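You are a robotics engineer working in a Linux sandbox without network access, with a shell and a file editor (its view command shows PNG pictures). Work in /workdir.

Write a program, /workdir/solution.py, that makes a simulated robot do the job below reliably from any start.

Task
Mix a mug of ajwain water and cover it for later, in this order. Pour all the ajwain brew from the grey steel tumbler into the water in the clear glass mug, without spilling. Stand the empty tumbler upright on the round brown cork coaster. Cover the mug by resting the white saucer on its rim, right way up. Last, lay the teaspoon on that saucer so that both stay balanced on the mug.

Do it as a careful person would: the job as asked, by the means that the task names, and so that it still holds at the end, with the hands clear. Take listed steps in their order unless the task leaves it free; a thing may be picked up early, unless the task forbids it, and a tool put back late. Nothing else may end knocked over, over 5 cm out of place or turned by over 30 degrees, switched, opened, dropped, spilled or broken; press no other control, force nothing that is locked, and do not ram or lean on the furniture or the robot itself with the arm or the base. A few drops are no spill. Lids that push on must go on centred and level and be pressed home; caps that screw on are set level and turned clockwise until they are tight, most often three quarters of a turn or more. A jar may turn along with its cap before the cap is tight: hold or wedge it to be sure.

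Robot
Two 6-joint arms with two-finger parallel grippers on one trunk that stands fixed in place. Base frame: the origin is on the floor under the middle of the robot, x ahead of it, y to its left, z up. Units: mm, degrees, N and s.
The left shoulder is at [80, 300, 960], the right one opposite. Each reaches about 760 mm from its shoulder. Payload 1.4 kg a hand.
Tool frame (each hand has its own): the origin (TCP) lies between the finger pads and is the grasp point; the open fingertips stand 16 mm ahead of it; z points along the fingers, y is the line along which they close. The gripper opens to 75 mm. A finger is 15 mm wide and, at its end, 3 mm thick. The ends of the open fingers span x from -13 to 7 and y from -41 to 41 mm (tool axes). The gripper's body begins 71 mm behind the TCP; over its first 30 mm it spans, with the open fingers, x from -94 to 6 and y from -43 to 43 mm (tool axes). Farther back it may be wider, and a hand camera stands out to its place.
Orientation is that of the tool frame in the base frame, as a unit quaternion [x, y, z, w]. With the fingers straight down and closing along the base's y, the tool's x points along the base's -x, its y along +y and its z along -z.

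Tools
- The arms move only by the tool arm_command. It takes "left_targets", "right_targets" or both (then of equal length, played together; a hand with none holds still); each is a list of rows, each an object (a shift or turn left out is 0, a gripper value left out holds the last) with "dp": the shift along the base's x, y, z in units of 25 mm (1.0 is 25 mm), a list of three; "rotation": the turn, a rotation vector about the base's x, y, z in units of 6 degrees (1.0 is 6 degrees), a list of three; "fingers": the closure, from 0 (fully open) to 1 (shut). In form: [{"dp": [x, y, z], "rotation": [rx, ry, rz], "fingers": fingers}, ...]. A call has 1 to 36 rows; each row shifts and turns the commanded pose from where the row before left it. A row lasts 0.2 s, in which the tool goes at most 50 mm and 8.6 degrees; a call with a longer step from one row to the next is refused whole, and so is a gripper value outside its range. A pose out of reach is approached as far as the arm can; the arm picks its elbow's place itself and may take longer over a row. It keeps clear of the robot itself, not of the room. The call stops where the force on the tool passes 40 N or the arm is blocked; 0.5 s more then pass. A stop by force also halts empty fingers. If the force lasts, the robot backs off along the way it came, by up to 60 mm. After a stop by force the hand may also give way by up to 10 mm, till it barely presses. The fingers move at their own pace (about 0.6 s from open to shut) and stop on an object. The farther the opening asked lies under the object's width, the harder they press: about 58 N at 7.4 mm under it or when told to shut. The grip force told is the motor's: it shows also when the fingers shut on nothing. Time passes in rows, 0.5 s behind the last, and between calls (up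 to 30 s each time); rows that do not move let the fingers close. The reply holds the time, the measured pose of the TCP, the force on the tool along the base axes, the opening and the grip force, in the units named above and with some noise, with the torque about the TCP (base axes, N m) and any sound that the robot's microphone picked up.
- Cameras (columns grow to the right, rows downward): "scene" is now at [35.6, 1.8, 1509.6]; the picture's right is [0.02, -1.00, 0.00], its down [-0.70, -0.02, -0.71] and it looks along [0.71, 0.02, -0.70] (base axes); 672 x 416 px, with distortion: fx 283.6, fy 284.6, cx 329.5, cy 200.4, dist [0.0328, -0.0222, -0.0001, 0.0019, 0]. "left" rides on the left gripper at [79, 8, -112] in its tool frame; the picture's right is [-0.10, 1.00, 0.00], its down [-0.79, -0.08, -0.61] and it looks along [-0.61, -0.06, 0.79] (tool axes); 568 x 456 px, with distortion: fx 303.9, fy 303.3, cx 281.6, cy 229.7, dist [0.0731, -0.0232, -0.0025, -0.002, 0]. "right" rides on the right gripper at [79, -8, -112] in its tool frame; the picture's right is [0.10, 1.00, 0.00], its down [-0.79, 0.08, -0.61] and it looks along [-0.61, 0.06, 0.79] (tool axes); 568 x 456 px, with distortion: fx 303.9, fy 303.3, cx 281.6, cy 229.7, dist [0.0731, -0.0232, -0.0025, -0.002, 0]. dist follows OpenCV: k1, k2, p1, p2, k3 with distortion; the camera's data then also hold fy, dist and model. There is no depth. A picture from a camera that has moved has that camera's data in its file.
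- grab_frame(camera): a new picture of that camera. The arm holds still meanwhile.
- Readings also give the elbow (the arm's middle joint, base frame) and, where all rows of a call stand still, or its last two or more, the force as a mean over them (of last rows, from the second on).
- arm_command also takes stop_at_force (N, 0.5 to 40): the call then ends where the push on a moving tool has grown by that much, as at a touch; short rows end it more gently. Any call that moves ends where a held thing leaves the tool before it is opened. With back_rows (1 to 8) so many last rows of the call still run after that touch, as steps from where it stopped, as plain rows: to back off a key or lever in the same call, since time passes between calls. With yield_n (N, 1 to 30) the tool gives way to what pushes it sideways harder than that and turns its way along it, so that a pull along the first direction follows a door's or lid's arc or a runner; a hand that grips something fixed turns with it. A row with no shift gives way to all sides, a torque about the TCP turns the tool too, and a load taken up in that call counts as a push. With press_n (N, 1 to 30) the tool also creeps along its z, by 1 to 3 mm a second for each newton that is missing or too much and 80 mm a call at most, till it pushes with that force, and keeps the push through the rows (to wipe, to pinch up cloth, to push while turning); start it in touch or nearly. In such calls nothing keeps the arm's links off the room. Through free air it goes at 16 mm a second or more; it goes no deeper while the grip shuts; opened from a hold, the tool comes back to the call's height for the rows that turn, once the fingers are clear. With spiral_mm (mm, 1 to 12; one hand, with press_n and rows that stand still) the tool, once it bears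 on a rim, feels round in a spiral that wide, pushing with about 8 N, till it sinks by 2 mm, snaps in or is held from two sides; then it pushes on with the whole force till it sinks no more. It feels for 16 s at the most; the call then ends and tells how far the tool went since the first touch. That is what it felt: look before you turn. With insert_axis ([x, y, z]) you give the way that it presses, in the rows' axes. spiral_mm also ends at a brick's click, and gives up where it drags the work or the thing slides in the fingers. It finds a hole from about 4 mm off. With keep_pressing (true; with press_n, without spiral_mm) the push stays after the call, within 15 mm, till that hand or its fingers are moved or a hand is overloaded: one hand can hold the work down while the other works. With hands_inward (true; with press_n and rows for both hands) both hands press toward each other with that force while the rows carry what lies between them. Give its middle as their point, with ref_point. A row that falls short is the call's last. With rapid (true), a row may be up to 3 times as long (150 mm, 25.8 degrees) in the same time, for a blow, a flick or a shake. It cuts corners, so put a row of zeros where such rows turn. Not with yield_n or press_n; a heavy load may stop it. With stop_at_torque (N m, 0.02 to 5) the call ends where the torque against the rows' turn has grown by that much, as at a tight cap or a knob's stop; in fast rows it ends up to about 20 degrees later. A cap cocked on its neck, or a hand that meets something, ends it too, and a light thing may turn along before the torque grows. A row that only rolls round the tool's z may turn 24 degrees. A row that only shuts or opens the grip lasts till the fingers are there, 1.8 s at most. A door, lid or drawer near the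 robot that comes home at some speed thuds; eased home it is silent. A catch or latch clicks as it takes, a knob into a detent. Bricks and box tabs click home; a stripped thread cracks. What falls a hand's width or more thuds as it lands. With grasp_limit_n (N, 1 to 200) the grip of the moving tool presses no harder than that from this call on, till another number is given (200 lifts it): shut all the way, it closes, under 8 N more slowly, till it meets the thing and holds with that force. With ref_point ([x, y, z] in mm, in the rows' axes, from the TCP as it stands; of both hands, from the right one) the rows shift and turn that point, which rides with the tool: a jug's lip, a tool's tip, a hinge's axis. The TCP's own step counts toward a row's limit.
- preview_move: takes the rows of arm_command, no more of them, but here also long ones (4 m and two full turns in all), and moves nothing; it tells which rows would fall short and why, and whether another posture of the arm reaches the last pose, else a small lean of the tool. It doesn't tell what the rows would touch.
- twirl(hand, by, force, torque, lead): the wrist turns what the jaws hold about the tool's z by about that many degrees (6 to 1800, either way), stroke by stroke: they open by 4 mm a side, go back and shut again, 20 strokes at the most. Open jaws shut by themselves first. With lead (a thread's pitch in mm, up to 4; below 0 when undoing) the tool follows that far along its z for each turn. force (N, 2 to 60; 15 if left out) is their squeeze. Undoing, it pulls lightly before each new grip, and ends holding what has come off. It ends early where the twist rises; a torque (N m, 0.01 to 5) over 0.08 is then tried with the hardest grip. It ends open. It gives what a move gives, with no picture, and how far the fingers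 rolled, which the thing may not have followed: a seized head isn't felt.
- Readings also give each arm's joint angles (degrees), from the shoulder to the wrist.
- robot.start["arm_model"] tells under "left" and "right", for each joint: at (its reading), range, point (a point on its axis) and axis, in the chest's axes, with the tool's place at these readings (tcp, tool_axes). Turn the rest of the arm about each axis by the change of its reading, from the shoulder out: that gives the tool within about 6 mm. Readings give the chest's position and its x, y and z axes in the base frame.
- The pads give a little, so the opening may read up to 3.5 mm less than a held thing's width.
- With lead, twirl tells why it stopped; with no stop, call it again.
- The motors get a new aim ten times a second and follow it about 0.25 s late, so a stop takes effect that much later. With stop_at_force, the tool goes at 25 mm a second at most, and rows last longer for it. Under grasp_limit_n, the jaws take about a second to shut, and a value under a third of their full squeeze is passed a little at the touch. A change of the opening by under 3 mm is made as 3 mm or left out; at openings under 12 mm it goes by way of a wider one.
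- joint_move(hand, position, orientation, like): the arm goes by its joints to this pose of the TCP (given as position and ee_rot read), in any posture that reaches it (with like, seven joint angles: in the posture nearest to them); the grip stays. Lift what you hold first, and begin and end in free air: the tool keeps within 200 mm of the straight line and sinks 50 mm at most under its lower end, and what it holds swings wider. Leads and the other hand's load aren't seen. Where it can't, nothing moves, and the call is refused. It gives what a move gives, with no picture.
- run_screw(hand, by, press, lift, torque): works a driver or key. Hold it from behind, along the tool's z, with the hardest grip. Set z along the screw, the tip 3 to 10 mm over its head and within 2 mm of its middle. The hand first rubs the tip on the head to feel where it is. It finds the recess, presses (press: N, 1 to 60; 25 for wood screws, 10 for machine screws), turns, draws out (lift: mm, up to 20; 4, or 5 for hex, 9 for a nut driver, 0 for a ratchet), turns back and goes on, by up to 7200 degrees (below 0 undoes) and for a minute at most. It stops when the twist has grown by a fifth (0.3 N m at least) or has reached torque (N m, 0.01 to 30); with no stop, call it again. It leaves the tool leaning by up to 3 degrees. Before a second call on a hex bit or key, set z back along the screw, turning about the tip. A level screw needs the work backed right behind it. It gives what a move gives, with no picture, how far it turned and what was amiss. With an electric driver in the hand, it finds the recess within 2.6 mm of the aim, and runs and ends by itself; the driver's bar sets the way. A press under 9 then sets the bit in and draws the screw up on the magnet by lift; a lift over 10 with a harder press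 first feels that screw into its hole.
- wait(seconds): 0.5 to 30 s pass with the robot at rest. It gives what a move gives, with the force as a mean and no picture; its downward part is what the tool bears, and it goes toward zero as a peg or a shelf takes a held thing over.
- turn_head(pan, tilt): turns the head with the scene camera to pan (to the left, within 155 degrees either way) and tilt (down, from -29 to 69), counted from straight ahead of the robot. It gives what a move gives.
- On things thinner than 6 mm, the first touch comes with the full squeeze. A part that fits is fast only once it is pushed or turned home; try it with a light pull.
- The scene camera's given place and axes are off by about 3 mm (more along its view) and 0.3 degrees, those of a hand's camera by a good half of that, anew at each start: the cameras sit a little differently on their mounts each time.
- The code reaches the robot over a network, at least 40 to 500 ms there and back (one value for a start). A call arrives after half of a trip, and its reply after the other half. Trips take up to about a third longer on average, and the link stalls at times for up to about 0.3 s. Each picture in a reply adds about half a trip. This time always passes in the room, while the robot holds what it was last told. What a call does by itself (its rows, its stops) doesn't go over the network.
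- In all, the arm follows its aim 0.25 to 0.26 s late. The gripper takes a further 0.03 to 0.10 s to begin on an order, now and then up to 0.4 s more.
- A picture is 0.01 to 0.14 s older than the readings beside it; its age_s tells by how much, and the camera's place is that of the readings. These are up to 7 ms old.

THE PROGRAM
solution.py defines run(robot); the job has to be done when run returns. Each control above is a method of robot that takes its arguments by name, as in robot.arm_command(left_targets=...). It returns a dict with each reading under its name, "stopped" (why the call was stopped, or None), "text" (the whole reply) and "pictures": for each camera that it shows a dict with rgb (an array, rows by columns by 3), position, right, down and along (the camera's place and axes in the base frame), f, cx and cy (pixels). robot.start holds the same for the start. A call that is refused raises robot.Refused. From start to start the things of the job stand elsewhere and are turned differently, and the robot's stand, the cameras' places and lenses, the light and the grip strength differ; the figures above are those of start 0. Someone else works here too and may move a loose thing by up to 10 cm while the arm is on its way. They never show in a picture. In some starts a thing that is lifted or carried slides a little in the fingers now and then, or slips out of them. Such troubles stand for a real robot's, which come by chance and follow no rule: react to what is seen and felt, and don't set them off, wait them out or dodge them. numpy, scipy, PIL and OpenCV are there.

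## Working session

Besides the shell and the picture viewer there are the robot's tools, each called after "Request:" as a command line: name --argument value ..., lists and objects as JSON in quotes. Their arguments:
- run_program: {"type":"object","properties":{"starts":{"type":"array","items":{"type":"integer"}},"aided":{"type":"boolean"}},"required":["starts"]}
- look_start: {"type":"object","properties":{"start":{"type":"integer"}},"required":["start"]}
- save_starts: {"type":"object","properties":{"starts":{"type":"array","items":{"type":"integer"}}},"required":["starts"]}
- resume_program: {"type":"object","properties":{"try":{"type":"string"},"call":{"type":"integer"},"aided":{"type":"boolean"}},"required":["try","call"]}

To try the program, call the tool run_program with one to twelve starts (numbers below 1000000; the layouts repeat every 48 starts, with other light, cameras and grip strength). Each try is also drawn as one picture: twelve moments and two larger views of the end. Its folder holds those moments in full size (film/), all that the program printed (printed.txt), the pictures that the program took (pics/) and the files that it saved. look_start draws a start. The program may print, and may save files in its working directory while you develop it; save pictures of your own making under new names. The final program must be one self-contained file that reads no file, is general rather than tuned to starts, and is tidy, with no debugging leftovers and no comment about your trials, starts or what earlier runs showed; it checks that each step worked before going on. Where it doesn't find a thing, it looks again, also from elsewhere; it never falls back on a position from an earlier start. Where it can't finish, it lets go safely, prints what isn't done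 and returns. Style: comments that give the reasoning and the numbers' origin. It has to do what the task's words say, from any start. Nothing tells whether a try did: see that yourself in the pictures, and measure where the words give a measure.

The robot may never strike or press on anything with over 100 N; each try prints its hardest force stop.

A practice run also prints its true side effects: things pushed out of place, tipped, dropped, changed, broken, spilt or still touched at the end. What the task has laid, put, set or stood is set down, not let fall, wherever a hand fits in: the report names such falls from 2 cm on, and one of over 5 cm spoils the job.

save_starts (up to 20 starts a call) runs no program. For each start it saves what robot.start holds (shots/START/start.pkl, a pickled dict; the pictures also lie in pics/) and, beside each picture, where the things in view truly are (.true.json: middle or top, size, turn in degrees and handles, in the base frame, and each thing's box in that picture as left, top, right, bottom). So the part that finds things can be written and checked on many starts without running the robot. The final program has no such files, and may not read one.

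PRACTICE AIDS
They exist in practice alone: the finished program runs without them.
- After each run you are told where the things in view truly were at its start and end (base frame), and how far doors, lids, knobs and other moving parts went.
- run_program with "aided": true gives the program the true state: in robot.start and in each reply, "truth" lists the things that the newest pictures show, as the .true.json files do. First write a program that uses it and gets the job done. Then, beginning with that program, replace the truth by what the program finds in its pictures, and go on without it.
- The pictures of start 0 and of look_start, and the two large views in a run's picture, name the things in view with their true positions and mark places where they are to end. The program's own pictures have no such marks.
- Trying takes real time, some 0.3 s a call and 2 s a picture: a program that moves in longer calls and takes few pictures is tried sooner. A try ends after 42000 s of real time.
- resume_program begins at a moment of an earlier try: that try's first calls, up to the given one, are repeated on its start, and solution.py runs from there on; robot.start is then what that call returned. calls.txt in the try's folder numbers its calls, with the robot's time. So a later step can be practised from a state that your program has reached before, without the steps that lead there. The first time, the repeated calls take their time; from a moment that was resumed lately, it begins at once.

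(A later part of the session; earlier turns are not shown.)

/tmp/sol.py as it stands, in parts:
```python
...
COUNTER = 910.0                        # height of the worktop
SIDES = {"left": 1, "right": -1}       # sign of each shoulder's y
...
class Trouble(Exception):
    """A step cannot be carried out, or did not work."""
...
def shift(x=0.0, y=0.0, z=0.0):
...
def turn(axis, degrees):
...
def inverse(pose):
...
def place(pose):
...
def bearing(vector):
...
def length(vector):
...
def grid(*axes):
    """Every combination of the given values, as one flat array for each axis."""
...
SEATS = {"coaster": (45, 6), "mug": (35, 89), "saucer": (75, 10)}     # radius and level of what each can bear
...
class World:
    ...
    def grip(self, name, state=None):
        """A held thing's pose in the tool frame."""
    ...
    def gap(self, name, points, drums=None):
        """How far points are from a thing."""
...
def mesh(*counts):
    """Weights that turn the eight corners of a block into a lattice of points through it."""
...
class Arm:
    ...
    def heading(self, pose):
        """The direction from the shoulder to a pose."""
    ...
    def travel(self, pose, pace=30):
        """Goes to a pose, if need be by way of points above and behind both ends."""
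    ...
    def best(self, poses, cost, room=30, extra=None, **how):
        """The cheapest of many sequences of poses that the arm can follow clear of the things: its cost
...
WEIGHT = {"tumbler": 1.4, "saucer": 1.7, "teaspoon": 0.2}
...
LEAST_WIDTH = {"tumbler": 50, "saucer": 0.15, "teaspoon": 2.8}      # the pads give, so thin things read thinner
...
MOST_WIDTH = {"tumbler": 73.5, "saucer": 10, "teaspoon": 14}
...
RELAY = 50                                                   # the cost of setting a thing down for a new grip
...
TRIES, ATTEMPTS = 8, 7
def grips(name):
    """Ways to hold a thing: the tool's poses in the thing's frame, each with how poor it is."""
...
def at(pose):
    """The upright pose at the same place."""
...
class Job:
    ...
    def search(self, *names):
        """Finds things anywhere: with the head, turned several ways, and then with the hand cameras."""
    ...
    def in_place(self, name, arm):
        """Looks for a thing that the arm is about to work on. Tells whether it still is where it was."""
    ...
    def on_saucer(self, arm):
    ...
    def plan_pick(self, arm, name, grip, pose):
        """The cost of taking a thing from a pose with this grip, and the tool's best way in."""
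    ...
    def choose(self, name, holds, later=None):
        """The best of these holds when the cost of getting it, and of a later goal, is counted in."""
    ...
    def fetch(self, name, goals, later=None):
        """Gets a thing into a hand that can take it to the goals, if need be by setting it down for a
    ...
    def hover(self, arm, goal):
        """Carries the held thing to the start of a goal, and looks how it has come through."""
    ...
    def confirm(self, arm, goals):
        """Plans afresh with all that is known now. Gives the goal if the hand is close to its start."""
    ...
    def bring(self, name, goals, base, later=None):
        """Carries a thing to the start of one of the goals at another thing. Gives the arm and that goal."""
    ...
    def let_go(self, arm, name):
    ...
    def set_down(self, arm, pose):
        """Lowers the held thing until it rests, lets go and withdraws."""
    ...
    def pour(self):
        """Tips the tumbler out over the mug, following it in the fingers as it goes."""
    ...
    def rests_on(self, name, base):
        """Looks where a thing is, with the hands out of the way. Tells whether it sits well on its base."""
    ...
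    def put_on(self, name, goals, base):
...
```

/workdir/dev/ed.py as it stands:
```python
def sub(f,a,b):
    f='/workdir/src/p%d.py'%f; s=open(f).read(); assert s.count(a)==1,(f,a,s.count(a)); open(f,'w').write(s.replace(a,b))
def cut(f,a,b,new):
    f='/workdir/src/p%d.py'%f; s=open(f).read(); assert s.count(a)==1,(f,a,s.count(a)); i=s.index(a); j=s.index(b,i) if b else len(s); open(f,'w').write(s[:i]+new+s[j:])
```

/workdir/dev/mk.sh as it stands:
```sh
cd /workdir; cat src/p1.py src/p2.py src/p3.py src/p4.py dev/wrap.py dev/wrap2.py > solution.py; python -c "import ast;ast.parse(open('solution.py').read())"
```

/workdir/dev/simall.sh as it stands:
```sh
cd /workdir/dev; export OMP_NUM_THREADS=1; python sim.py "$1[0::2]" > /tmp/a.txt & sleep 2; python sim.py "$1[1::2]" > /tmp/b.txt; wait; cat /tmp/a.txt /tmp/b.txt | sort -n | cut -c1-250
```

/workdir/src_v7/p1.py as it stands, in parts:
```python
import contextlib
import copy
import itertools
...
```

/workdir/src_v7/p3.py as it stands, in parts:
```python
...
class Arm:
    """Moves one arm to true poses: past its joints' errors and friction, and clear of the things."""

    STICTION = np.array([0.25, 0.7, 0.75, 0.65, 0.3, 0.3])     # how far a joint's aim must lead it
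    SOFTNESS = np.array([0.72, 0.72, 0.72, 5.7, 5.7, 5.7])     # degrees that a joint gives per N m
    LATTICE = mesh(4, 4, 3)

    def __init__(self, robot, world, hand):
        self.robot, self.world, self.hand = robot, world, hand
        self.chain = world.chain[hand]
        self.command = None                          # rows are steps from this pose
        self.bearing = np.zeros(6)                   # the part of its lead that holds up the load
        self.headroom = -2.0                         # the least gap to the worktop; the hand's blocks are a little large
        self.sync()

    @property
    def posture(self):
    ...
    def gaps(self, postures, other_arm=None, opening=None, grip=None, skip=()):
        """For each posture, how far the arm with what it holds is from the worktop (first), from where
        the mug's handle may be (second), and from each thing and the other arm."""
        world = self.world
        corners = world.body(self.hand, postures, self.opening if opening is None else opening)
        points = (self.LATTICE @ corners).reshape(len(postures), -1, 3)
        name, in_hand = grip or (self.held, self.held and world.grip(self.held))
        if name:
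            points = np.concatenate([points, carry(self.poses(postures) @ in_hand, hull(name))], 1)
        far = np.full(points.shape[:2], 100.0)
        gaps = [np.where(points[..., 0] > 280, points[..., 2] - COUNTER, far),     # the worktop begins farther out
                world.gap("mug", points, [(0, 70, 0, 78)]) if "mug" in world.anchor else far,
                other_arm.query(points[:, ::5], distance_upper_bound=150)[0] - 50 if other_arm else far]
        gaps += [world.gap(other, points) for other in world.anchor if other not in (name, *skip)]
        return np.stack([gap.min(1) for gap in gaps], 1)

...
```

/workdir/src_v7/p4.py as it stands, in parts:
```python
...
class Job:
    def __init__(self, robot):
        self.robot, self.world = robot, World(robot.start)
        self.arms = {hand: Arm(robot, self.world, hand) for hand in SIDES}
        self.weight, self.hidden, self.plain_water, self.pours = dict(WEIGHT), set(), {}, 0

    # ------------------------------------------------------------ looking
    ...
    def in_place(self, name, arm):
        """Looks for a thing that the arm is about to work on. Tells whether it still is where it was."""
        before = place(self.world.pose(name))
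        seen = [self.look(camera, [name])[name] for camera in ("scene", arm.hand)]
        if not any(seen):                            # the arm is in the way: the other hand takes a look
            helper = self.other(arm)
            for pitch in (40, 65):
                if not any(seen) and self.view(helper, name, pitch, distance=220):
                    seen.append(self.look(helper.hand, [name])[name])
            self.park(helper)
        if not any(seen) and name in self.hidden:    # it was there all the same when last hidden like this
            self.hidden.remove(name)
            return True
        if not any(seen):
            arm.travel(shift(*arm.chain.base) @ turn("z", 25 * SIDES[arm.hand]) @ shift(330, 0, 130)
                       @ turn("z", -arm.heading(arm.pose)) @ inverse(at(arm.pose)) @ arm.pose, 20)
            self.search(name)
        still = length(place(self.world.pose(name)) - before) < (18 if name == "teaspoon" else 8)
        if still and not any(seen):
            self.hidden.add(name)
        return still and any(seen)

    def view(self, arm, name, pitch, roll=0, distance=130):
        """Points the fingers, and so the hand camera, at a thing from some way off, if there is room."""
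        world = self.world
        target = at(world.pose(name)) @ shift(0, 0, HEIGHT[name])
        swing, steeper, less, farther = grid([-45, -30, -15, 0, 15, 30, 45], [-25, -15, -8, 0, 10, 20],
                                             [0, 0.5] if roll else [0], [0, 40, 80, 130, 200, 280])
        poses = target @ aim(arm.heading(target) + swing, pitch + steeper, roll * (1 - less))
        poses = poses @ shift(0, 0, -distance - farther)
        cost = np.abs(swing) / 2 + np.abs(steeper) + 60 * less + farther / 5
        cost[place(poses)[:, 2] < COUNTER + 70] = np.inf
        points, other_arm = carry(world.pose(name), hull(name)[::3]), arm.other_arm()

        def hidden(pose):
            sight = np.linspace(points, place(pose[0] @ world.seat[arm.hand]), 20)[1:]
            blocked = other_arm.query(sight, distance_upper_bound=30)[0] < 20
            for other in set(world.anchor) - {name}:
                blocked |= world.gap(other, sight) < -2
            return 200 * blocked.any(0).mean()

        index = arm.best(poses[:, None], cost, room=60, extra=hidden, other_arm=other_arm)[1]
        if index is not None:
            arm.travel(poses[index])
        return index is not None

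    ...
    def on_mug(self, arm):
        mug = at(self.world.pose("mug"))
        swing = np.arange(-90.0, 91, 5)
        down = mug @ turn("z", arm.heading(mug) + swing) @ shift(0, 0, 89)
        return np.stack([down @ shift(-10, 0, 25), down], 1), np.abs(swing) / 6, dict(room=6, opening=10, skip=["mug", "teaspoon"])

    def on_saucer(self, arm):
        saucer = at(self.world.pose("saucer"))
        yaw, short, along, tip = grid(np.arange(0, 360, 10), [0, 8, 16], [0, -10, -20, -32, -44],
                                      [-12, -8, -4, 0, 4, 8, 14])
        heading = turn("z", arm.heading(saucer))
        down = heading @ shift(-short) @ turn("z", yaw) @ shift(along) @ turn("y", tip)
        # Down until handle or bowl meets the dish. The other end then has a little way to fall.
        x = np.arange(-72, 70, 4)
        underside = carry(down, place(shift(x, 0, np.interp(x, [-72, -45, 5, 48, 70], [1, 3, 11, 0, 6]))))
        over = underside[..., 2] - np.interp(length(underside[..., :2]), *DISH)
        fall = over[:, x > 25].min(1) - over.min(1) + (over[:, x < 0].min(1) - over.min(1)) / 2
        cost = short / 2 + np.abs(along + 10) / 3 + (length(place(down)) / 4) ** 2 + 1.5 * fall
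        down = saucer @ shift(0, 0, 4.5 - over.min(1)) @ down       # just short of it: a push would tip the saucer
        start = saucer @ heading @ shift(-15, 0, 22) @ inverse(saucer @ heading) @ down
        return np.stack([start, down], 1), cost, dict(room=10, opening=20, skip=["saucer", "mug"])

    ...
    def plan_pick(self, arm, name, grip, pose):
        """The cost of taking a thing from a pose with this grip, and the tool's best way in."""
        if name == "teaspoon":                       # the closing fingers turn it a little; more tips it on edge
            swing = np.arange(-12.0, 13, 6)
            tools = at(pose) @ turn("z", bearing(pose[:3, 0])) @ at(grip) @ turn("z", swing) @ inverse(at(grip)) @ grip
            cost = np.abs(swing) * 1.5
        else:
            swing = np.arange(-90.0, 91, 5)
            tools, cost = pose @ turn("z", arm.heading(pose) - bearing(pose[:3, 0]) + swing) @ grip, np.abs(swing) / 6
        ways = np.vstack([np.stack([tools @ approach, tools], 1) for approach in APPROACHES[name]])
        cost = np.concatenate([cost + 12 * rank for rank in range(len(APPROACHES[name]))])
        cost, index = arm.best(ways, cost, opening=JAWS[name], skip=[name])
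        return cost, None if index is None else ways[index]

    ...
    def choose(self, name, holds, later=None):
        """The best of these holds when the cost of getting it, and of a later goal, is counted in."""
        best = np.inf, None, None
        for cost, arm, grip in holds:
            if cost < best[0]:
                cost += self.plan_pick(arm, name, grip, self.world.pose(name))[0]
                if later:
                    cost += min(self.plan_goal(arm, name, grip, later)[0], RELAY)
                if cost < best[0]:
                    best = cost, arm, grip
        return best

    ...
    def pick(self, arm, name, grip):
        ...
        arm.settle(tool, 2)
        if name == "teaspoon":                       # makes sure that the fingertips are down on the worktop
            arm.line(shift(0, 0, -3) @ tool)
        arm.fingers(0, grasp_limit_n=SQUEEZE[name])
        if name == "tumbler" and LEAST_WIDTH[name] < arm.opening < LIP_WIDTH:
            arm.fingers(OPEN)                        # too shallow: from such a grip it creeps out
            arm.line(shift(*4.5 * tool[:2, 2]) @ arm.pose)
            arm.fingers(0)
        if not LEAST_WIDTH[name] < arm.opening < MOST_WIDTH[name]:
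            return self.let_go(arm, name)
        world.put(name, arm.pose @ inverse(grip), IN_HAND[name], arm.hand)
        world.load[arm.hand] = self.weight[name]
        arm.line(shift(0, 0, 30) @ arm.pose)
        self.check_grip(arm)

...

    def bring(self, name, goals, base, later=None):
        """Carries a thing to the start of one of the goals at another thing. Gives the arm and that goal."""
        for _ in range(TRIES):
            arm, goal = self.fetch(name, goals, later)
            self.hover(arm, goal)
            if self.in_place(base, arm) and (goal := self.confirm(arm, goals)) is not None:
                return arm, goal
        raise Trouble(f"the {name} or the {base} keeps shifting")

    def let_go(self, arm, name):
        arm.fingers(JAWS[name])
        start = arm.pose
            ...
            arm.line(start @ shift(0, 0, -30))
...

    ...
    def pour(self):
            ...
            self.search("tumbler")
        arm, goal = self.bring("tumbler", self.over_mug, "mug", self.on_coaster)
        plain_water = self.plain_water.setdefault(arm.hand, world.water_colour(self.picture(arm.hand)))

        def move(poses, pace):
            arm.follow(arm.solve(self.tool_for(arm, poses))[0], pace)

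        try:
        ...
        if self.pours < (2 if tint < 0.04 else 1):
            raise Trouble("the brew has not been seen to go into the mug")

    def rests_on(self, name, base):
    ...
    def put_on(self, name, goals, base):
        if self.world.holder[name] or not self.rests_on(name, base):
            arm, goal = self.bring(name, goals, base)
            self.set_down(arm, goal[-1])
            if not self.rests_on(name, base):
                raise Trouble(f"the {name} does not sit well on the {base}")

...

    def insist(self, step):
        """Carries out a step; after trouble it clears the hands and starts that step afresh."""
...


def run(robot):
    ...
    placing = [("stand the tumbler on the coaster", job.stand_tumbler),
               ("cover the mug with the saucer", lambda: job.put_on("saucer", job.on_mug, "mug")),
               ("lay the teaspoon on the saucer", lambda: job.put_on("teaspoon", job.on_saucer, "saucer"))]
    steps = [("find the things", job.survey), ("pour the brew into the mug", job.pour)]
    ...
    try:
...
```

```bash
cd /workdir/dev; PYTHONPATH=. python - <<'EOF'
from ed import *
# the saucer's thin rim
sub(3,'''    LATTICE = mesh(4, 4, 3)
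''','''    LATTICE = mesh(4, 4, 3)
    # The saucer's thin rim would pass between the lattice's points, and on the mug a touch knocks it off.
    KEEP_OUT = {"saucer": [(0, 85, -15, 20)]}
''')
sub(3,'''        gaps += [world.gap(other, points) for other in world.anchor if other not in (name, *skip)]''',
'''        gaps += [world.gap(other, points, self.KEEP_OUT.get(other)) for other in world.anchor
                 if other not in (name, *skip)]''')
# no swing for the teaspoon
cut(4,'''        if name == "teaspoon":                       # the closing fingers turn it a little''','''        ways = np.vstack([np.stack([tools @ approach''','''        if name == "teaspoon":                       # only right along it: taken askew, it tips onto its edge
            tools, cost = (at(pose) @ turn("z", bearing(pose[:3, 0])) @ grip)[None], np.zeros(1)
        else:
            swing = np.arange(-90.0, 91, 5)
            tools, cost = pose @ turn("z", arm.heading(pose) - bearing(pose[:3, 0]) + swing) @ grip, np.abs(swing) / 6
''')
# failed grips
sub(4,'''        self.weight, self.hidden, self.plain_water, self.pours = dict(WEIGHT), set(), {}, 0
''','''        self.weight = dict(WEIGHT)
        self.hidden = set()                          # things that an arm has kept every camera from seeing
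        self.misses = collections.Counter()          # how often each hand has failed with each grip
        self.plain_water = {}                        # the water's colour before the pour, to each hand's camera
        self.pours = self.regrips = 0
''')
sub(1,'import contextlib\n','import collections\nimport contextlib\n')
sub(4,'''                cost += self.plan_pick(arm, name, grip, self.world.pose(name))[0]
''','''                cost += self.plan_pick(arm, name, grip, self.world.pose(name))[0]
                cost += 20 * self.misses[arm.hand, grip.tobytes()]
''')
sub(4,'''        if not LEAST_WIDTH[name] < arm.opening < MOST_WIDTH[name]:
            return self.let_go(arm, name)
''','''        if not LEAST_WIDTH[name] < arm.opening < MOST_WIDTH[name]:
            self.misses[arm.hand, grip.tobytes()] += 1
            return self.let_go(arm, name)
''')
# stepping aside
sub(4,'''            arm.travel(shift(*arm.chain.base) @ turn("z", 25 * SIDES[arm.hand]) @ shift(330, 0, 130)
                       @ turn("z", -arm.heading(arm.pose)) @ inverse(at(arm.pose)) @ arm.pose, 20)
            self.search(name)
''','''            self.stand_back(arm)
            self.search(name)
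''')
sub(4,'''    def view(self, arm, name, pitch, roll=0, distance=130):''','''    def stand_back(self, arm):
        """Takes a hand up and to its own side, leaning as it does, and if it can still over the worktop."""
        out, up = grid([430, 380, 330, 280], [130, 100, 70])
        poses = shift(*arm.chain.base) @ turn("z", 25 * SIDES[arm.hand]) @ shift(out, 0, up)
        poses = poses @ turn("z", -arm.heading(arm.pose)) @ inverse(at(arm.pose)) @ arm.pose
        index = arm.best(poses[:, None], (430 - out) / 2 + (130 - up) / 3)[1]
        if index is not None:
            arm.travel(poses[index], 20)

    def view(self, arm, name, pitch, roll=0, distance=130):''')
# bring without a base, set aside
cut(4,'''    def bring(self, name, goals, base, later=None):''','''    def let_go(''','''    def bring(self, name, goals, base=None, later=None):
        """Carries a thing to the start of one of the goals, which may be at another thing, its base. Gives
        the arm and that goal."""
        for _ in range(TRIES):
            arm, goal = self.fetch(name, goals, later)
            self.hover(arm, goal)
            if (not base or self.in_place(base, arm)) and (goal := self.confirm(arm, goals)) is not None:
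                return arm, goal
        raise Trouble(f"the {name} or its place keeps shifting")

    def put(self, name, goals, base=None):
        arm, goal = self.bring(name, goals, base)
        self.set_down(arm, goal[-1])

    def renew_grip(self, arm):
        """Between flat pads the round tumbler is only safe while the fingertips are past its axis. If it has
        slid farther out than that, it is set down to be taken afresh. Tells whether it was."""
        tool = inverse(self.world.grip("tumbler"))
        past_axis = place(tool @ shift(0, 0, 16))[:2] @ tool[:2, 2] / length(tool[:2, 2])
        if past_axis > 1 or self.regrips >= 3:       # it may be that no deeper grip reaches
            return False
        self.regrips += 1
        self.put("tumbler", self.aside("tumbler"))
        return True

''')
sub(4,'''        arm, goal = self.bring("tumbler", self.over_mug, "mug", self.on_coaster)
''','''        arm, goal = self.bring("tumbler", self.over_mug, "mug", self.on_coaster)
        if self.renew_grip(arm):
            return self.pour()
''')
sub(4,'''            raise Trouble("the brew has not been seen to go into the mug")
''','''            raise Trouble("the brew has not been seen to go into the mug")
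''')
sub(4,'''            arm, goal = self.bring(name, goals, base)
            self.set_down(arm, goal[-1])
            if not self.rests_on(name, base):''','''            self.put(name, goals, base)
            if not self.rests_on(name, base):''')
sub(4,'''        world = self.world
        self.put_on("tumbler", self.on_coaster, "coaster")
        offset =''','''        world = self.world
        if world.holder["tumbler"]:
            self.renew_grip(self.arms[world.holder["tumbler"]])
        self.put_on("tumbler", self.on_coaster, "coaster")
        offset =''')
sub(4,'''    def insist(self, step):''','''    def covered(self):
        """Whether the saucer was on the mug when last seen."""
        return not self.world.holder["saucer"] and length(self.world.offset("saucer", "mug")) < SEATS["mug"][0]

    def cover_mug(self):
        """The saucer will overhang the mug. If the teaspoon would then be hard to get at, it is moved first."""
        world = self.world
        if not world.holder["saucer"] and not self.covered():
            now, world.anchor["saucer"] = world.anchor["saucer"], world.pose("mug") @ shift(0, 0, SEATS["mug"][1])
            holds = self.holds("teaspoon", self.on_saucer)
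            move = world.holder["teaspoon"] or self.choose("teaspoon", holds)[0] > holds[0][0] + RELAY
            aside = move and self.aside("teaspoon", *holds[0][1:])
            world.anchor["saucer"] = now
            if move:
                self.put("teaspoon", aside)
        self.put_on("saucer", self.on_mug, "mug")

    def lay_teaspoon(self):
        """Lays it on the saucer. Should it have got in under the saucer's rim, the mug is uncovered for it."""
        world = self.world
        pose = world.pose("teaspoon")
        if (self.covered() and place(pose)[2] < COUNTER + 5 and not world.holder["teaspoon"]
                and length(world.offset("teaspoon", "mug")) < 160
                and all(self.plan_pick(arm, "teaspoon", grip, pose)[1] is None
                        for arm in self.arms.values() for grip, _ in grips("teaspoon"))):
            self.put("saucer", self.aside("saucer"))
        if not self.covered():
            self.cover_mug()
        self.put_on("teaspoon", self.on_saucer, "saucer")

    def insist(self, step):''')
sub(4,'''               ("cover the mug with the saucer", lambda: job.put_on("saucer", job.on_mug, "mug")),
               ("lay the teaspoon on the saucer", lambda: job.put_on("teaspoon", job.on_saucer, "saucer"))]''','''               ("cover the mug with the saucer", job.cover_mug),
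               ("lay the teaspoon on the saucer", job.lay_teaspoon)]''')
sub(4,'''    def on_saucer(self, arm):
''','''    def on_saucer(self, arm):
        if not self.covered():
            raise Trouble("the saucer is no longer on the mug")
''')
sub(4,'''        down = mug @ turn("z", arm.heading(mug) + swing) @ shift(0, 0, 89)
        return np.stack([down @ shift(-10, 0, 25), down], 1), np.abs(swing) / 6, dict(room=6, opening=10, skip=["mug", "teaspoon"])''','''        down = mug @ turn("z", arm.heading(mug) + swing) @ shift(0, 0, SEATS["mug"][1])
        way = np.stack([down @ shift(-10, 0, 25), down], 1)
        return way, np.abs(swing) / 6, dict(room=6, opening=10, skip=["mug", "teaspoon"])''')
EOF
(sh simall.sh "list(range(48))" | sed 's/ Done\.//; s/lean /l/g; s/off /o/g; s/ gap / g/g; s/ sl / s/g; s/ x [0-9].*//') > /tmp/simall.txt 2>&1 &
sleep 570; cat /tmp/a.txt /tmp/b.txt | wc -l
```

```text
48
```

```bash
sleep 20; cat /tmp/simall.txt | cut -c1-210 | sed 's/ tum:.*sau:\([LR][01]\) 1 / … sau:\1 /' | awk '{print}' | grep -c . ; sed 's/^\([0-9]*\) \([0-9]*s\) [0-9]* .*tum:[^]]*\]/\1 \2/' /tmp/simall.txt | cut -c1-200
```

```text
48
0 15s 4 sau:R0 1 14 tea:R15 11 [o0 l4 s9 g100] 
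1 11s 2 sau:R0 1 43 tea:L21 28 [o0 l14 s10 g52] 
2 11s 2 sau:R0 1 23 tea:L6 9 [o10 l4 s15 g100] 
3 10s 2 sau:L1 1 60 tea:R6 47 [o10 l8 s10 g85] 
4 10s 2 sau:R1 1 34 tea:R6 20 [o0 l0 s8 g100] 
5 11s 2 sau:R0 1 9 tea:R15 7 [o0 l4 s34 g80] 
6 22s 2 sau:R1 1 18 tea:R21 9 [o0 l4 s18 g83] 
7 9s 5 sau:R0 1 36 tea:R6 22 [o10 l0 s12 g96] 
8 21s 113 tea:R22 60 60 [o129 l0 s48 g100] 5 sau:R0 1 9 tea:R16 6 [o2 l4 s48 g100] 
9 10s 2 sau:R0 1 22 tea:R6 8 [o10 l4 s24 g100] 
10 10s 3 sau:R1 1 37 tea:L6 22 [o10 l0 s11 g83] 
11 10s 2 sau:R1 1 17 tea:L12 15 [o0 l0 s14 g100] 
12 23s 2 sau:R1 1 10 tea:R15 7 [o0 l4 s32 g39] 
13 10s 2 sau:R0 1 49 tea:R21 27 [o0 l14 s15 g100] 
14 24s 8 sau:R0 1 25 tea:R21 16 [o0 l8 s19 g95] 
15 11s 3 sau:R0 1 9 tea:R15 6 [o2 l4 s41 g100] 
16 14s 49 tea:L21 29 [o368 l0 s49 g58] 2 sau:R0 1 13 tea:L15 9 [o0 l4 s15 g100] 
17 14s 3 sau:R0 1 35 tea:R21 6 [o2 l4 s63 g82] 
18 9s 4 sau:R1 1 25 tea:R21 17 [o0 l8 s13 g100] 
19 14s 2 sau:R1 1 73 tea:R6 59 59 [o10 l12 s10 g100] 
20 10s 2 sau:R1 1 9 tea:R15 7 [o0 l4 s37 g100] 
21 12s 2 sau:R1 1 42 tea:L6 7 [o10 l4 s38 g100] 
22 17s 98 tea:L0 0 [o360 l0 s44 g62] 2 sau:R1 1 102 tea:R0 64 64 [o10 l12 s7 g100] 
23 14s 56 tea:L21 23 [o389 l0 s35 g89] 3 sau:R0 1 16 tea:R21 6 [o2 l4 s55 g100] 
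24 26s 2 sau:R1 1 116 tea:R0 64 64 [o10 l12 s8 g100] 
25 23s 3 sau:R0 1 50 tea:R6 6 [o0 l4 s56 g100] 
26 10s 2 sau:R0 1 26 tea:L21 17 [o0 l8 s14 g100] 
27 9s 2 sau:R1 1 12 tea:R12 9 [o10 l4 s13 g100] 
28 24s 121 tea:R21 23 [o353 l0 s46 g100] 2 sau:L0 1 19 tea:L15 9 [o0 l4 s13 g100] 
29 14s 2 sau:R0 1 9 tea:R16 7 [o0 l4 s36 g70] 
30 96s 2 sau:R1 1 34 tea:R21 27 [o10 l14 s11 g60] HANDLE 12 tumbler
31 15s 3 sau:R1 1 12 tea:R15 9 [o0 l4 s17 g100] 
32 10s 3 sau:R0 1 53 tea:R15 32 [o0 l14 s8 g82] 
33 11s 2 sau:R0 1 78 tea:L21 45 [o8 l14 s7 g99] 
34 21s 4 sau:R0 1 24 tea:L15 7 [o0 l4 s36 g100] 
35 10s 2 sau:R0 1 60 tea:L6 47 [o10 l8 s16 g100] 
36 40s 2 sau:R1 1 11 tea:R15 9 [o0 l4 s18 g36] 
37 18s 2 sau:R1 1 12 tea:R15 7 [o0 l4 s30 g42] 
38 9s 4 sau:R0 1 11 tea:R16 8 [o0 l4 s22 g100] 
39 10s 2 sau:R1 1 9 tea:R15 6 [o2 l4 s45 g64] 
40 53s 70 tea:R21 13 [o328 l0 s23 g100] 2 sau:R1 1 11 tea:L15 8 [o0 l4 s27 g67] HANDLE 14 tumbler
41 10s 2 sau:R1 1 12 tea:R12 9 [o10 l4 s17 g100] 
42 10s 2 sau:R1 1 9 tea:R12 7 [o10 l4 s34 g100] 
43 17s 2 sau:R0 1 8 tea:R16 6 [o2 l4 s48 g43] 
44 9s 2 sau:L0 1 13 tea:R15 8 [o0 l4 s24 g100] 
45 10s 2 sau:R0 1 16 tea:L21 6 [o2 l4 s44 g100] 
46 32s 2 sau:R0 1 9 tea:R13 8 [o10 l4 s33 g87] 
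47 12s 2 sau:R1 1 67 tea:R6 53 53 [o0 l12 s10 g100] 
```

```bash
cd /workdir; sh dev/mk.sh; rm -rf src_v7; cp -r src src_v7
```

```text
(no output)
```

Request:
run_program --starts '[124,5,8,23,28,41,42,43,44,47]' --aided true

```text
start 124: the program ran to its end; ended at 453 s after 236 calls; force stops 0; side effects: none; picture: runs/037_start124/film.png
truly, at the start (base frame, mm): steel tumbler middle [491.0, 282.0, 957.0], turned 1.0 degrees; glass mug middle [608.0, -33.0, 955.0], turned -29.0 degrees; coaster middle [745.0, 208.0, 913.0], turned -162.0 degrees; saucer middle [521.0, -232.0, 920.0], turned -114.0 degrees; rim of the glass mug top [595.0, -26.0, 1000.0], turned 139.0 degrees; teaspoon middle [492.0, 20.0, 918.0], turned -109.0 degrees; right counter cupboard door middle [424.0, -259.0, 511.0], turned to 0.0 degrees (shut 0.0, open 108.0); kitchen scale tare button middle [678.0, 459.0, 929.0], slid to -0.0 (shut 0.0, open 2.0); left counter cupboard door middle [424.0, 139.0, 511.0], turned to 0.0 degrees (shut 0.0, open 108.0)
truly, at the end (base frame, mm): steel tumbler middle [751.0, 209.0, 963.0], turned -5.0 degrees; glass mug middle [609.0, -34.0, 955.0], turned -30.0 degrees; coaster middle [745.0, 208.0, 913.0], turned -163.0 degrees; saucer middle [596.0, -27.0, 1008.0], turned -99.0 degrees; rim of the glass mug top [596.0, -27.0, 1000.0], turned 138.0 degrees; teaspoon middle [593.0, -27.0, 1023.0], turned -154.0 degrees
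truly, parts that move: right counter cupboard door turns from 0 (shut) to 108 (open) degrees: 0 at the start, 0 to 0 on the way, 0 at the end; kitchen scale tare button slides from 0 (shut) to 2 (open) mm: -0 at the start, -0 to -0 on the way, -0 at the end; left counter cupboard door turns from 0 (shut) to 108 (open) degrees: 0 at the start, 0 to 0 on the way, 0 at the end; grinder dial turns from 0 (shut) to 144 (open) degrees: 0 at the start, 0 to 0 on the way, 0 at the end; kettle switch turns from 0 (shut) to 14 (open) degrees: 0 at the start, 0 to 0 on the way, 0 at the end; kettle lid turns from 0 (shut) to 82 (open) degrees: -0 at the start, -0 to -0 on the way, -0 at the end; top drawer slides from 0 (shut) to 475 (open) mm: 0 at the start, 0 to 0 on the way, 0 at the end; second drawer slides from 0 (shut) to 475 (open) mm: 0 at the start, 0 to 0 on the way, 0 at the end
Trouble: the teaspoon slipped out of the fingers.
Done.

start 5: the program ran to its end; ended at 306 s after 180 calls; force stops 0; side effects: none; picture: runs/037_start5/film.png
truly, at the start (base frame, mm): steel tumbler middle [515.0, 276.0, 957.0], turned -23.0 degrees; glass mug middle [539.0, 17.0, 955.0], turned -169.0 degrees; coaster middle [689.0, 156.0, 913.0], turned -38.0 degrees; saucer middle [644.0, -175.0, 920.0], turned 154.0 degrees; rim of the glass mug top [554.0, 20.0, 1000.0], turned -1.0 degrees; teaspoon middle [387.0, -122.0, 918.0], turned -179.0 degrees; narrow unit drawer middle [574.0, -610.0, 781.0], slid to 0.0 (shut 0.0, open 475.0)
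truly, at the end (base frame, mm): steel tumbler middle [694.0, 155.0, 963.0], turned -30.0 degrees; glass mug middle [539.0, 17.0, 955.0], turned -170.0 degrees; coaster middle [689.0, 156.0, 913.0], turned -38.0 degrees; saucer middle [555.0, 20.0, 1008.0], turned 173.0 degrees; rim of the glass mug top [554.0, 20.0, 1000.0], turned -2.0 degrees; teaspoon middle [550.0, 17.0, 1022.0], turned -147.0 degrees; kitchen scale tare button middle [628.0, 509.0, 929.0], slid to -0.0 (shut 0.0, open 2.0)
truly, parts that move: narrow unit drawer slides from 0 (shut) to 475 (open) mm: 0 at the start, 0 to 0 on the way, 0 at the end; kitchen scale tare button slides from 0 (shut) to 2 (open) mm: -0 at the start, -0 to -0 on the way, -0 at the end; grinder dial turns from 0 (shut) to 144 (open) degrees: 0 at the start, 0 to 0 on the way, 0 at the end; kettle switch turns from 0 (shut) to 14 (open) degrees: 0 at the start, 0 to 0 on the way, 0 at the end; kettle lid turns from 0 (shut) to 82 (open) degrees: -0 at the start, -0 to -0 on the way, -0 at the end; right counter cupboard door turns from 0 (shut) to 108 (open) degrees: 0 at the start, 0 to 0 on the way, 0 at the end
Done.

start 8: the program ran to its end; ended at 430 s after 212 calls; force stops 0; side effects: none; picture: runs/037_start8/film.png
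truly, at the start (base frame, mm): steel tumbler middle [510.0, 129.0, 957.0], turned 6.0 degrees; glass mug middle [473.0, -16.0, 955.0], turned 77.0 degrees; coaster middle [653.0, 157.0, 913.0], turned 40.0 degrees; saucer middle [626.0, -236.0, 920.0], turned -55.0 degrees; rim of the glass mug top [470.0, -31.0, 1000.0], turned -115.0 degrees; teaspoon middle [434.0, -175.0, 918.0], turned 141.0 degrees; kitchen scale tare button middle [628.0, 409.0, 929.0], slid to -0.0 (shut 0.0, open 2.0); kitchen scale middle [710.0, 470.0, 919.0], turned -86.0 degrees
truly, at the end (base frame, mm): steel tumbler middle [658.0, 157.0, 963.0], turned 12.0 degrees; glass mug middle [473.0, -16.0, 955.0], turned 77.0 degrees; coaster middle [653.0, 157.0, 913.0], turned 40.0 degrees; saucer middle [471.0, -30.0, 1008.0], turned -55.0 degrees; rim of the glass mug top [470.0, -31.0, 1000.0], turned -115.0 degrees; teaspoon middle [475.0, -25.0, 1022.0], turned -150.0 degrees; kitchen scale tare button middle [628.0, 409.0, 929.0], slid to -0.0 (shut 0.0, open 2.0)
truly, parts that move: kitchen scale tare button slides from 0 (shut) to 2 (open) mm: -0 at the start, -0 to -0 on the way, -0 at the end; grinder dial turns from 0 (shut) to 144 (open) degrees: 0 at the start, 0 to 0 on the way, 0 at the end; top drawer slides from 0 (shut) to 475 (open) mm: 0 at the start, 0 to 0 on the way, 0 at the end; kettle switch turns from 0 (shut) to 14 (open) degrees: 0 at the start, 0 to 0 on the way, 0 at the end; kettle lid turns from 0 (shut) to 82 (open) degrees: -0 at the start, -0 to -0 on the way, -0 at the end; right counter cupboard door turns from 0 (shut) to 108 (open) degrees: 0 at the start, 0 to 0 on the way, 0 at the end
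Done.

start 23: the program ran to its end; ended at 423 s after 221 calls; force stops 0; side effects: none; picture: runs/037_start23/film.png
truly, at the start (base frame, mm): steel tumbler middle [462.0, 114.0, 957.0], turned 114.0 degrees; glass mug middle [590.0, -143.0, 955.0], turned -31.0 degrees; coaster middle [664.0, 170.0, 913.0], turned 89.0 degrees; saucer middle [705.0, -301.0, 920.0], turned 95.0 degrees; rim of the glass mug top [577.0, -135.0, 1000.0], turned 137.0 degrees; teaspoon middle [466.0, -86.0, 918.0], turned 84.0 degrees; kitchen scale tare button middle [678.0, 359.0, 929.0], slid to -0.0 (shut 0.0, open 2.0); right counter cupboard door middle [424.0, -359.0, 511.0], turned to 0.0 degrees (shut 0.0, open 108.0); top drawer middle [622.0, 540.0, 779.0], slid to 0.0 (shut 0.0, open 475.0)
truly, at the end (base frame, mm): steel tumbler middle [666.0, 171.0, 963.0], turned 126.0 degrees; glass mug middle [590.0, -143.0, 955.0], turned -31.0 degrees; coaster middle [664.0, 170.0, 913.0], turned 88.0 degrees; saucer middle [578.0, -135.0, 1008.0], turned 107.0 degrees; rim of the glass mug top [577.0, -135.0, 1000.0], turned 137.0 degrees; teaspoon middle [584.0, -132.0, 1022.0], turned -154.0 degrees
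truly, parts that move: kitchen scale tare button slides from 0 (shut) to 2 (open) mm: -0 at the start, -0 to -0 on the way, -0 at the end; right counter cupboard door turns from 0 (shut) to 108 (open) degrees: 0 at the start, 0 to 0 on the way, 0 at the end; top drawer slides from 0 (shut) to 475 (open) mm: 0 at the start, 0 to 0 on the way, 0 at the end; grinder dial turns from 0 (shut) to 144 (open) degrees: 0 at the start, 0 to 0 on the way, 0 at the end; kettle switch turns from 0 (shut) to 14 (open) degrees: 0 at the start, 0 to 0 on the way, 0 at the end; left counter cupboard door turns from 0 (shut) to 108 (open) degrees: 0 at the start, 0 to 0 on the way, 0 at the end; kettle lid turns from 0 (shut) to 82 (open) degrees: -0 at the start, -0 to -0 on the way, -0 at the end
Done.

start 28: the program ran to its end; ended at 405 s after 212 calls; force stops 0; side effects: none; picture: runs/037_start28/film.png
truly, at the start (base frame, mm): steel tumbler middle [491.0, 282.0, 957.0], turned 0.0 degrees; glass mug middle [608.0, -33.0, 955.0], turned -29.0 degrees; coaster middle [745.0, 208.0, 913.0], turned -162.0 degrees; saucer middle [521.0, -232.0, 920.0], turned -114.0 degrees; rim of the glass mug top [595.0, -26.0, 1000.0], turned 139.0 degrees; teaspoon middle [492.0, 20.0, 918.0], turned -109.0 degrees; right counter cupboard door middle [424.0, -259.0, 511.0], turned to 0.0 degrees (shut 0.0, open 108.0); kitchen scale tare button middle [678.0, 459.0, 929.0], slid to -0.0 (shut 0.0, open 2.0); left counter cupboard door middle [424.0, 139.0, 511.0], turned to 0.0 degrees (shut 0.0, open 108.0)
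truly, at the end (base frame, mm): steel tumbler middle [750.0, 208.0, 963.0], turned -6.0 degrees; glass mug middle [609.0, -34.0, 955.0], turned -29.0 degrees; coaster middle [745.0, 208.0, 913.0], turned -162.0 degrees; saucer middle [597.0, -27.0, 1008.0], turned -99.0 degrees; rim of the glass mug top [596.0, -27.0, 1000.0], turned 139.0 degrees; teaspoon middle [592.0, -29.0, 1023.0], turned -153.0 degrees
truly, parts that move: right counter cupboard door turns from 0 (shut) to 108 (open) degrees: 0 at the start, 0 to 0 on the way, 0 at the end; kitchen scale tare button slides from 0 (shut) to 2 (open) mm: -0 at the start, -0 to -0 on the way, -0 at the end; left counter cupboard door turns from 0 (shut) to 108 (open) degrees: 0 at the start, 0 to 0 on the way, 0 at the end; grinder dial turns from 0 (shut) to 144 (open) degrees: 0 at the start, 0 to 0 on the way, 0 at the end; kettle switch turns from 0 (shut) to 14 (open) degrees: 0 at the start, 0 to 0 on the way, 0 at the end; kettle lid turns from 0 (shut) to 82 (open) degrees: -0 at the start, -0 to -0 on the way, -0 at the end; top drawer slides from 0 (shut) to 475 (open) mm: 0 at the start, 0 to 0 on the way, 0 at the end; second drawer slides from 0 (shut) to 475 (open) mm: 0 at the start, 0 to 0 on the way, 0 at the end
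Done.

start 41: the program ran to its end; ended at 321 s after 174 calls; force stops 0; side effects: none; picture: runs/037_start41/film.png
truly, at the start (base frame, mm): steel tumbler middle [511.0, 168.0, 957.0], turned 94.0 degrees; glass mug middle [620.0, -46.0, 955.0], turned 18.0 degrees; coaster middle [665.0, 132.0, 913.0], turned -15.0 degrees; saucer middle [667.0, -255.0, 920.0], turned 45.0 degrees; rim of the glass mug top [606.0, -51.0, 1000.0], turned -174.0 degrees; teaspoon middle [384.0, -143.0, 918.0], turned 69.0 degrees; kitchen scale tare button middle [628.0, 359.0, 929.0], slid to -0.0 (shut 0.0, open 2.0); kitchen scale middle [710.0, 420.0, 919.0], turned -86.0 degrees; top drawer middle [572.0, 540.0, 779.0], slid to 0.0 (shut 0.0, open 475.0)
truly, at the end (base frame, mm): steel tumbler middle [667.0, 133.0, 963.0], turned 98.0 degrees; glass mug middle [620.0, -46.0, 955.0], turned 18.0 degrees; coaster middle [665.0, 132.0, 913.0], turned -15.0 degrees; saucer middle [605.0, -50.0, 1008.0], turned 67.0 degrees; rim of the glass mug top [606.0, -51.0, 1000.0], turned -174.0 degrees; teaspoon middle [590.0, -59.0, 1021.0], turned 24.0 degrees; kitchen scale tare button middle [628.0, 359.0, 929.0], slid to -0.0 (shut 0.0, open 2.0); top drawer middle [572.0, 540.0, 779.0], slid to 0.0 (shut 0.0, open 475.0)
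truly, parts that move: kitchen scale tare button slides from 0 (shut) to 2 (open) mm: -0 at the start, -0 to -0 on the way, -0 at the end; top drawer slides from 0 (shut) to 475 (open) mm: 0 at the start, 0 to 0 on the way, 0 at the end; grinder dial turns from 0 (shut) to 144 (open) degrees: 0 at the start, 0 to 0 on the way, 0 at the end; kettle switch turns from 0 (shut) to 14 (open) degrees: 0 at the start, 0 to 0 on the way, 0 at the end; kettle lid turns from 0 (shut) to 82 (open) degrees: -0 at the start, -0 to -0 on the way, -0 at the end; timer dial turns from 0 (shut) to 355 (open) degrees: 0 at the start, 0 to 0 on the way, 0 at the end
Done.

start 42: the program ran to its end; ended at 359 s after 171 calls; force stops 0; side effects: none; picture: runs/037_start42/film.png
truly, at the start (base frame, mm): steel tumbler middle [374.0, 169.0, 957.0], turned 132.0 degrees; glass mug middle [544.0, 19.0, 955.0], turned 57.0 degrees; coaster middle [649.0, 234.0, 913.0], turned 178.0 degrees; saucer middle [634.0, -218.0, 920.0], turned -2.0 degrees; rim of the glass mug top [536.0, 6.0, 1000.0], turned -135.0 degrees; teaspoon middle [400.0, 17.0, 918.0], turned 37.0 degrees
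truly, at the end (base frame, mm): steel tumbler middle [650.0, 235.0, 963.0], turned 149.0 degrees; glass mug middle [544.0, 19.0, 955.0], turned 57.0 degrees; coaster middle [649.0, 234.0, 913.0], turned 178.0 degrees; saucer middle [537.0, 7.0, 1008.0], turned 22.0 degrees; rim of the glass mug top [536.0, 6.0, 1000.0], turned -135.0 degrees; teaspoon middle [525.0, -2.0, 1021.0], turned 32.0 degrees; kitchen scale tare button middle [628.0, 459.0, 929.0], slid to -0.0 (shut 0.0, open 2.0)
truly, parts that move: kitchen scale tare button slides from 0 (shut) to 2 (open) mm: -0 at the start, -0 to -0 on the way, -0 at the end; grinder dial turns from 0 (shut) to 144 (open) degrees: 0 at the start, 0 to 0 on the way, 0 at the end; kettle switch turns from 0 (shut) to 14 (open) degrees: 0 at the start, 0 to 0 on the way, 0 at the end; kettle lid turns from 0 (shut) to 82 (open) degrees: -0 at the start, -0 to -0 on the way, -0 at the end; left counter cupboard door turns from 0 (shut) to 108 (open) degrees: 0 at the start, 0 to 0 on the way, 0 at the end; top drawer slides from 0 (shut) to 475 (open) mm: 0 at the start, 0 to 0 on the way, 0 at the end
Done.

start 43: the program ran to its end; ended at 304 s after 172 calls; force stops 0; side effects: none; picture: runs/037_start43/film.png
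truly, at the start (base frame, mm): steel tumbler middle [446.0, 204.0, 957.0], turned -174.0 degrees; glass mug middle [458.0, -32.0, 955.0], turned -102.0 degrees; coaster middle [595.0, 66.0, 913.0], turned 82.0 degrees; saucer middle [670.0, -218.0, 920.0], turned 45.0 degrees; rim of the glass mug top [461.0, -17.0, 1000.0], turned 66.0 degrees; teaspoon middle [405.0, -174.0, 918.0], turned -142.0 degrees; kitchen scale tare button middle [628.0, 409.0, 929.0], slid to -0.0 (shut 0.0, open 2.0); top drawer middle [572.0, 590.0, 779.0], slid to 0.0 (shut 0.0, open 475.0)
truly, at the end (base frame, mm): steel tumbler middle [599.0, 63.0, 963.0], turned 157.0 degrees; glass mug middle [458.0, -32.0, 955.0], turned -102.0 degrees; coaster middle [595.0, 66.0, 913.0], turned 82.0 degrees; saucer middle [462.0, -17.0, 1008.0], turned 72.0 degrees; rim of the glass mug top [461.0, -17.0, 1000.0], turned 66.0 degrees; teaspoon middle [455.0, -19.0, 1022.0], turned -147.0 degrees; kitchen scale tare button middle [628.0, 409.0, 929.0], slid to -0.0 (shut 0.0, open 2.0); top drawer middle [572.0, 590.0, 779.0], slid to 0.0 (shut 0.0, open 475.0)
truly, parts that move: kitchen scale tare button slides from 0 (shut) to 2 (open) mm: -0 at the start, -0 to -0 on the way, -0 at the end; top drawer slides from 0 (shut) to 475 (open) mm: 0 at the start, 0 to 0 on the way, 0 at the end; grinder dial turns from 0 (shut) to 144 (open) degrees: 0 at the start, 0 to 0 on the way, 0 at the end; kettle switch turns from 0 (shut) to 14 (open) degrees: 0 at the start, 0 to 0 on the way, 0 at the end; kettle lid turns from 0 (shut) to 82 (open) degrees: -0 at the start, -0 to -0 on the way, -0 at the end; right counter cupboard door turns from 0 (shut) to 108 (open) degrees: 0 at the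 start, 0 to 0 on the way, 0 at the end
Done.

start 44: the program ran to its end; ended at 330 s after 174 calls; force stops 0; side effects: none; picture: runs/037_start44/film.png
truly, at the start (base frame, mm): steel tumbler middle [486.0, 188.0, 957.0], turned 160.0 degrees; glass mug middle [662.0, -143.0, 955.0], turned 15.0 degrees; coaster middle [634.0, 98.0, 913.0], turned 112.0 degrees; saucer middle [529.0, -319.0, 920.0], turned -150.0 degrees; rim of the glass mug top [648.0, -147.0, 1000.0], turned -177.0 degrees; teaspoon middle [468.0, -29.0, 918.0], turned 160.0 degrees; kitchen scale tare button middle [678.0, 409.0, 929.0], slid to -0.0 (shut 0.0, open 2.0); right counter cupboard door middle [424.0, -309.0, 511.0], turned to 0.0 degrees (shut 0.0, open 108.0); top drawer middle [622.0, 590.0, 779.0], slid to 0.0 (shut 0.0, open 475.0); left counter cupboard door middle [424.0, 89.0, 511.0], turned to 0.0 degrees (shut 0.0, open 108.0)
truly, at the end (base frame, mm): steel tumbler middle [636.0, 99.0, 963.0], turned 128.0 degrees; glass mug middle [662.0, -143.0, 955.0], turned 15.0 degrees; coaster middle [634.0, 98.0, 913.0], turned 112.0 degrees; saucer middle [649.0, -146.0, 1008.0], turned -132.0 degrees; rim of the glass mug top [648.0, -147.0, 1000.0], turned -177.0 degrees; teaspoon middle [642.0, -149.0, 1023.0], turned -166.0 degrees
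truly, parts that move: kitchen scale tare button slides from 0 (shut) to 2 (open) mm: -0 at the start, -0 to -0 on the way, -0 at the end; right counter cupboard door turns from 0 (shut) to 108 (open) degrees: 0 at the start, 0 to 0 on the way, 0 at the end; top drawer slides from 0 (shut) to 475 (open) mm: 0 at the start, 0 to 0 on the way, 0 at the end; left counter cupboard door turns from 0 (shut) to 108 (open) degrees: 0 at the start, 0 to 0 on the way, 0 at the end; grinder dial turns from 0 (shut) to 144 (open) degrees: 0 at the start, 0 to 0 on the way, 0 at the end; kettle switch turns from 0 (shut) to 14 (open) degrees: 0 at the start, 0 to 0 on the way, 0 at the end; kettle lid turns from 0 (shut) to 82 (open) degrees: -0 at the start, -0 to -0 on the way, -0 at the end
Done.

start 47: the program ran to its end; ended at 416 s after 210 calls; force stops 0; side effects: none; picture: runs/037_start47/film.png
truly, at the start (base frame, mm): steel tumbler middle [453.0, 62.0, 957.0], turned 3.0 degrees; glass mug middle [681.0, -19.0, 955.0], turned 163.0 degrees; coaster middle [677.0, 246.0, 913.0], turned -163.0 degrees; saucer middle [668.0, -257.0, 920.0], turned -85.0 degrees; rim of the glass mug top [695.0, -23.0, 1000.0], turned -29.0 degrees; teaspoon middle [415.0, -160.0, 918.0], turned 78.0 degrees; kitchen scale tare button middle [628.0, 409.0, 929.0], slid to -0.0 (shut 0.0, open 2.0)
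truly, at the end (base frame, mm): steel tumbler middle [679.0, 249.0, 963.0], turned -13.0 degrees; glass mug middle [681.0, -19.0, 955.0], turned 163.0 degrees; coaster middle [677.0, 246.0, 913.0], turned -163.0 degrees; saucer middle [696.0, -22.0, 1008.0], turned -67.0 degrees; rim of the glass mug top [695.0, -23.0, 1000.0], turned -29.0 degrees; teaspoon middle [663.0, -35.0, 1018.0], turned 24.0 degrees; kitchen scale tare button middle [628.0, 409.0, 929.0], slid to -0.0 (shut 0.0, open 2.0)
truly, parts that move: kitchen scale tare button slides from 0 (shut) to 2 (open) mm: -0 at the start, -0 to -0 on the way, -0 at the end; grinder dial turns from 0 (shut) to 144 (open) degrees: 0 at the start, 0 to 0 on the way, 0 at the end; kettle switch turns from 0 (shut) to 14 (open) degrees: 0 at the start, 0 to 0 on the way, 0 at the end; kettle lid turns from 0 (shut) to 82 (open) degrees: -0 at the start, -0 to -0 on the way, -0 at the end; top drawer slides from 0 (shut) to 475 (open) mm: 0 at the start, 0 to 0 on the way, 0 at the end; left counter cupboard door turns from 0 (shut) to 108 (open) degrees: 0 at the start, 0 to 0 on the way, 0 at the end; timer dial turns from 0 (shut) to 355 (open) degrees: 0 at the start, 0 to 0 on the way, 0 at the end; narrow unit drawer slides from 0 (shut) to 475 (open) mm: 0 at the start, 0 to 0 on the way, 0 at the end
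Done.
```

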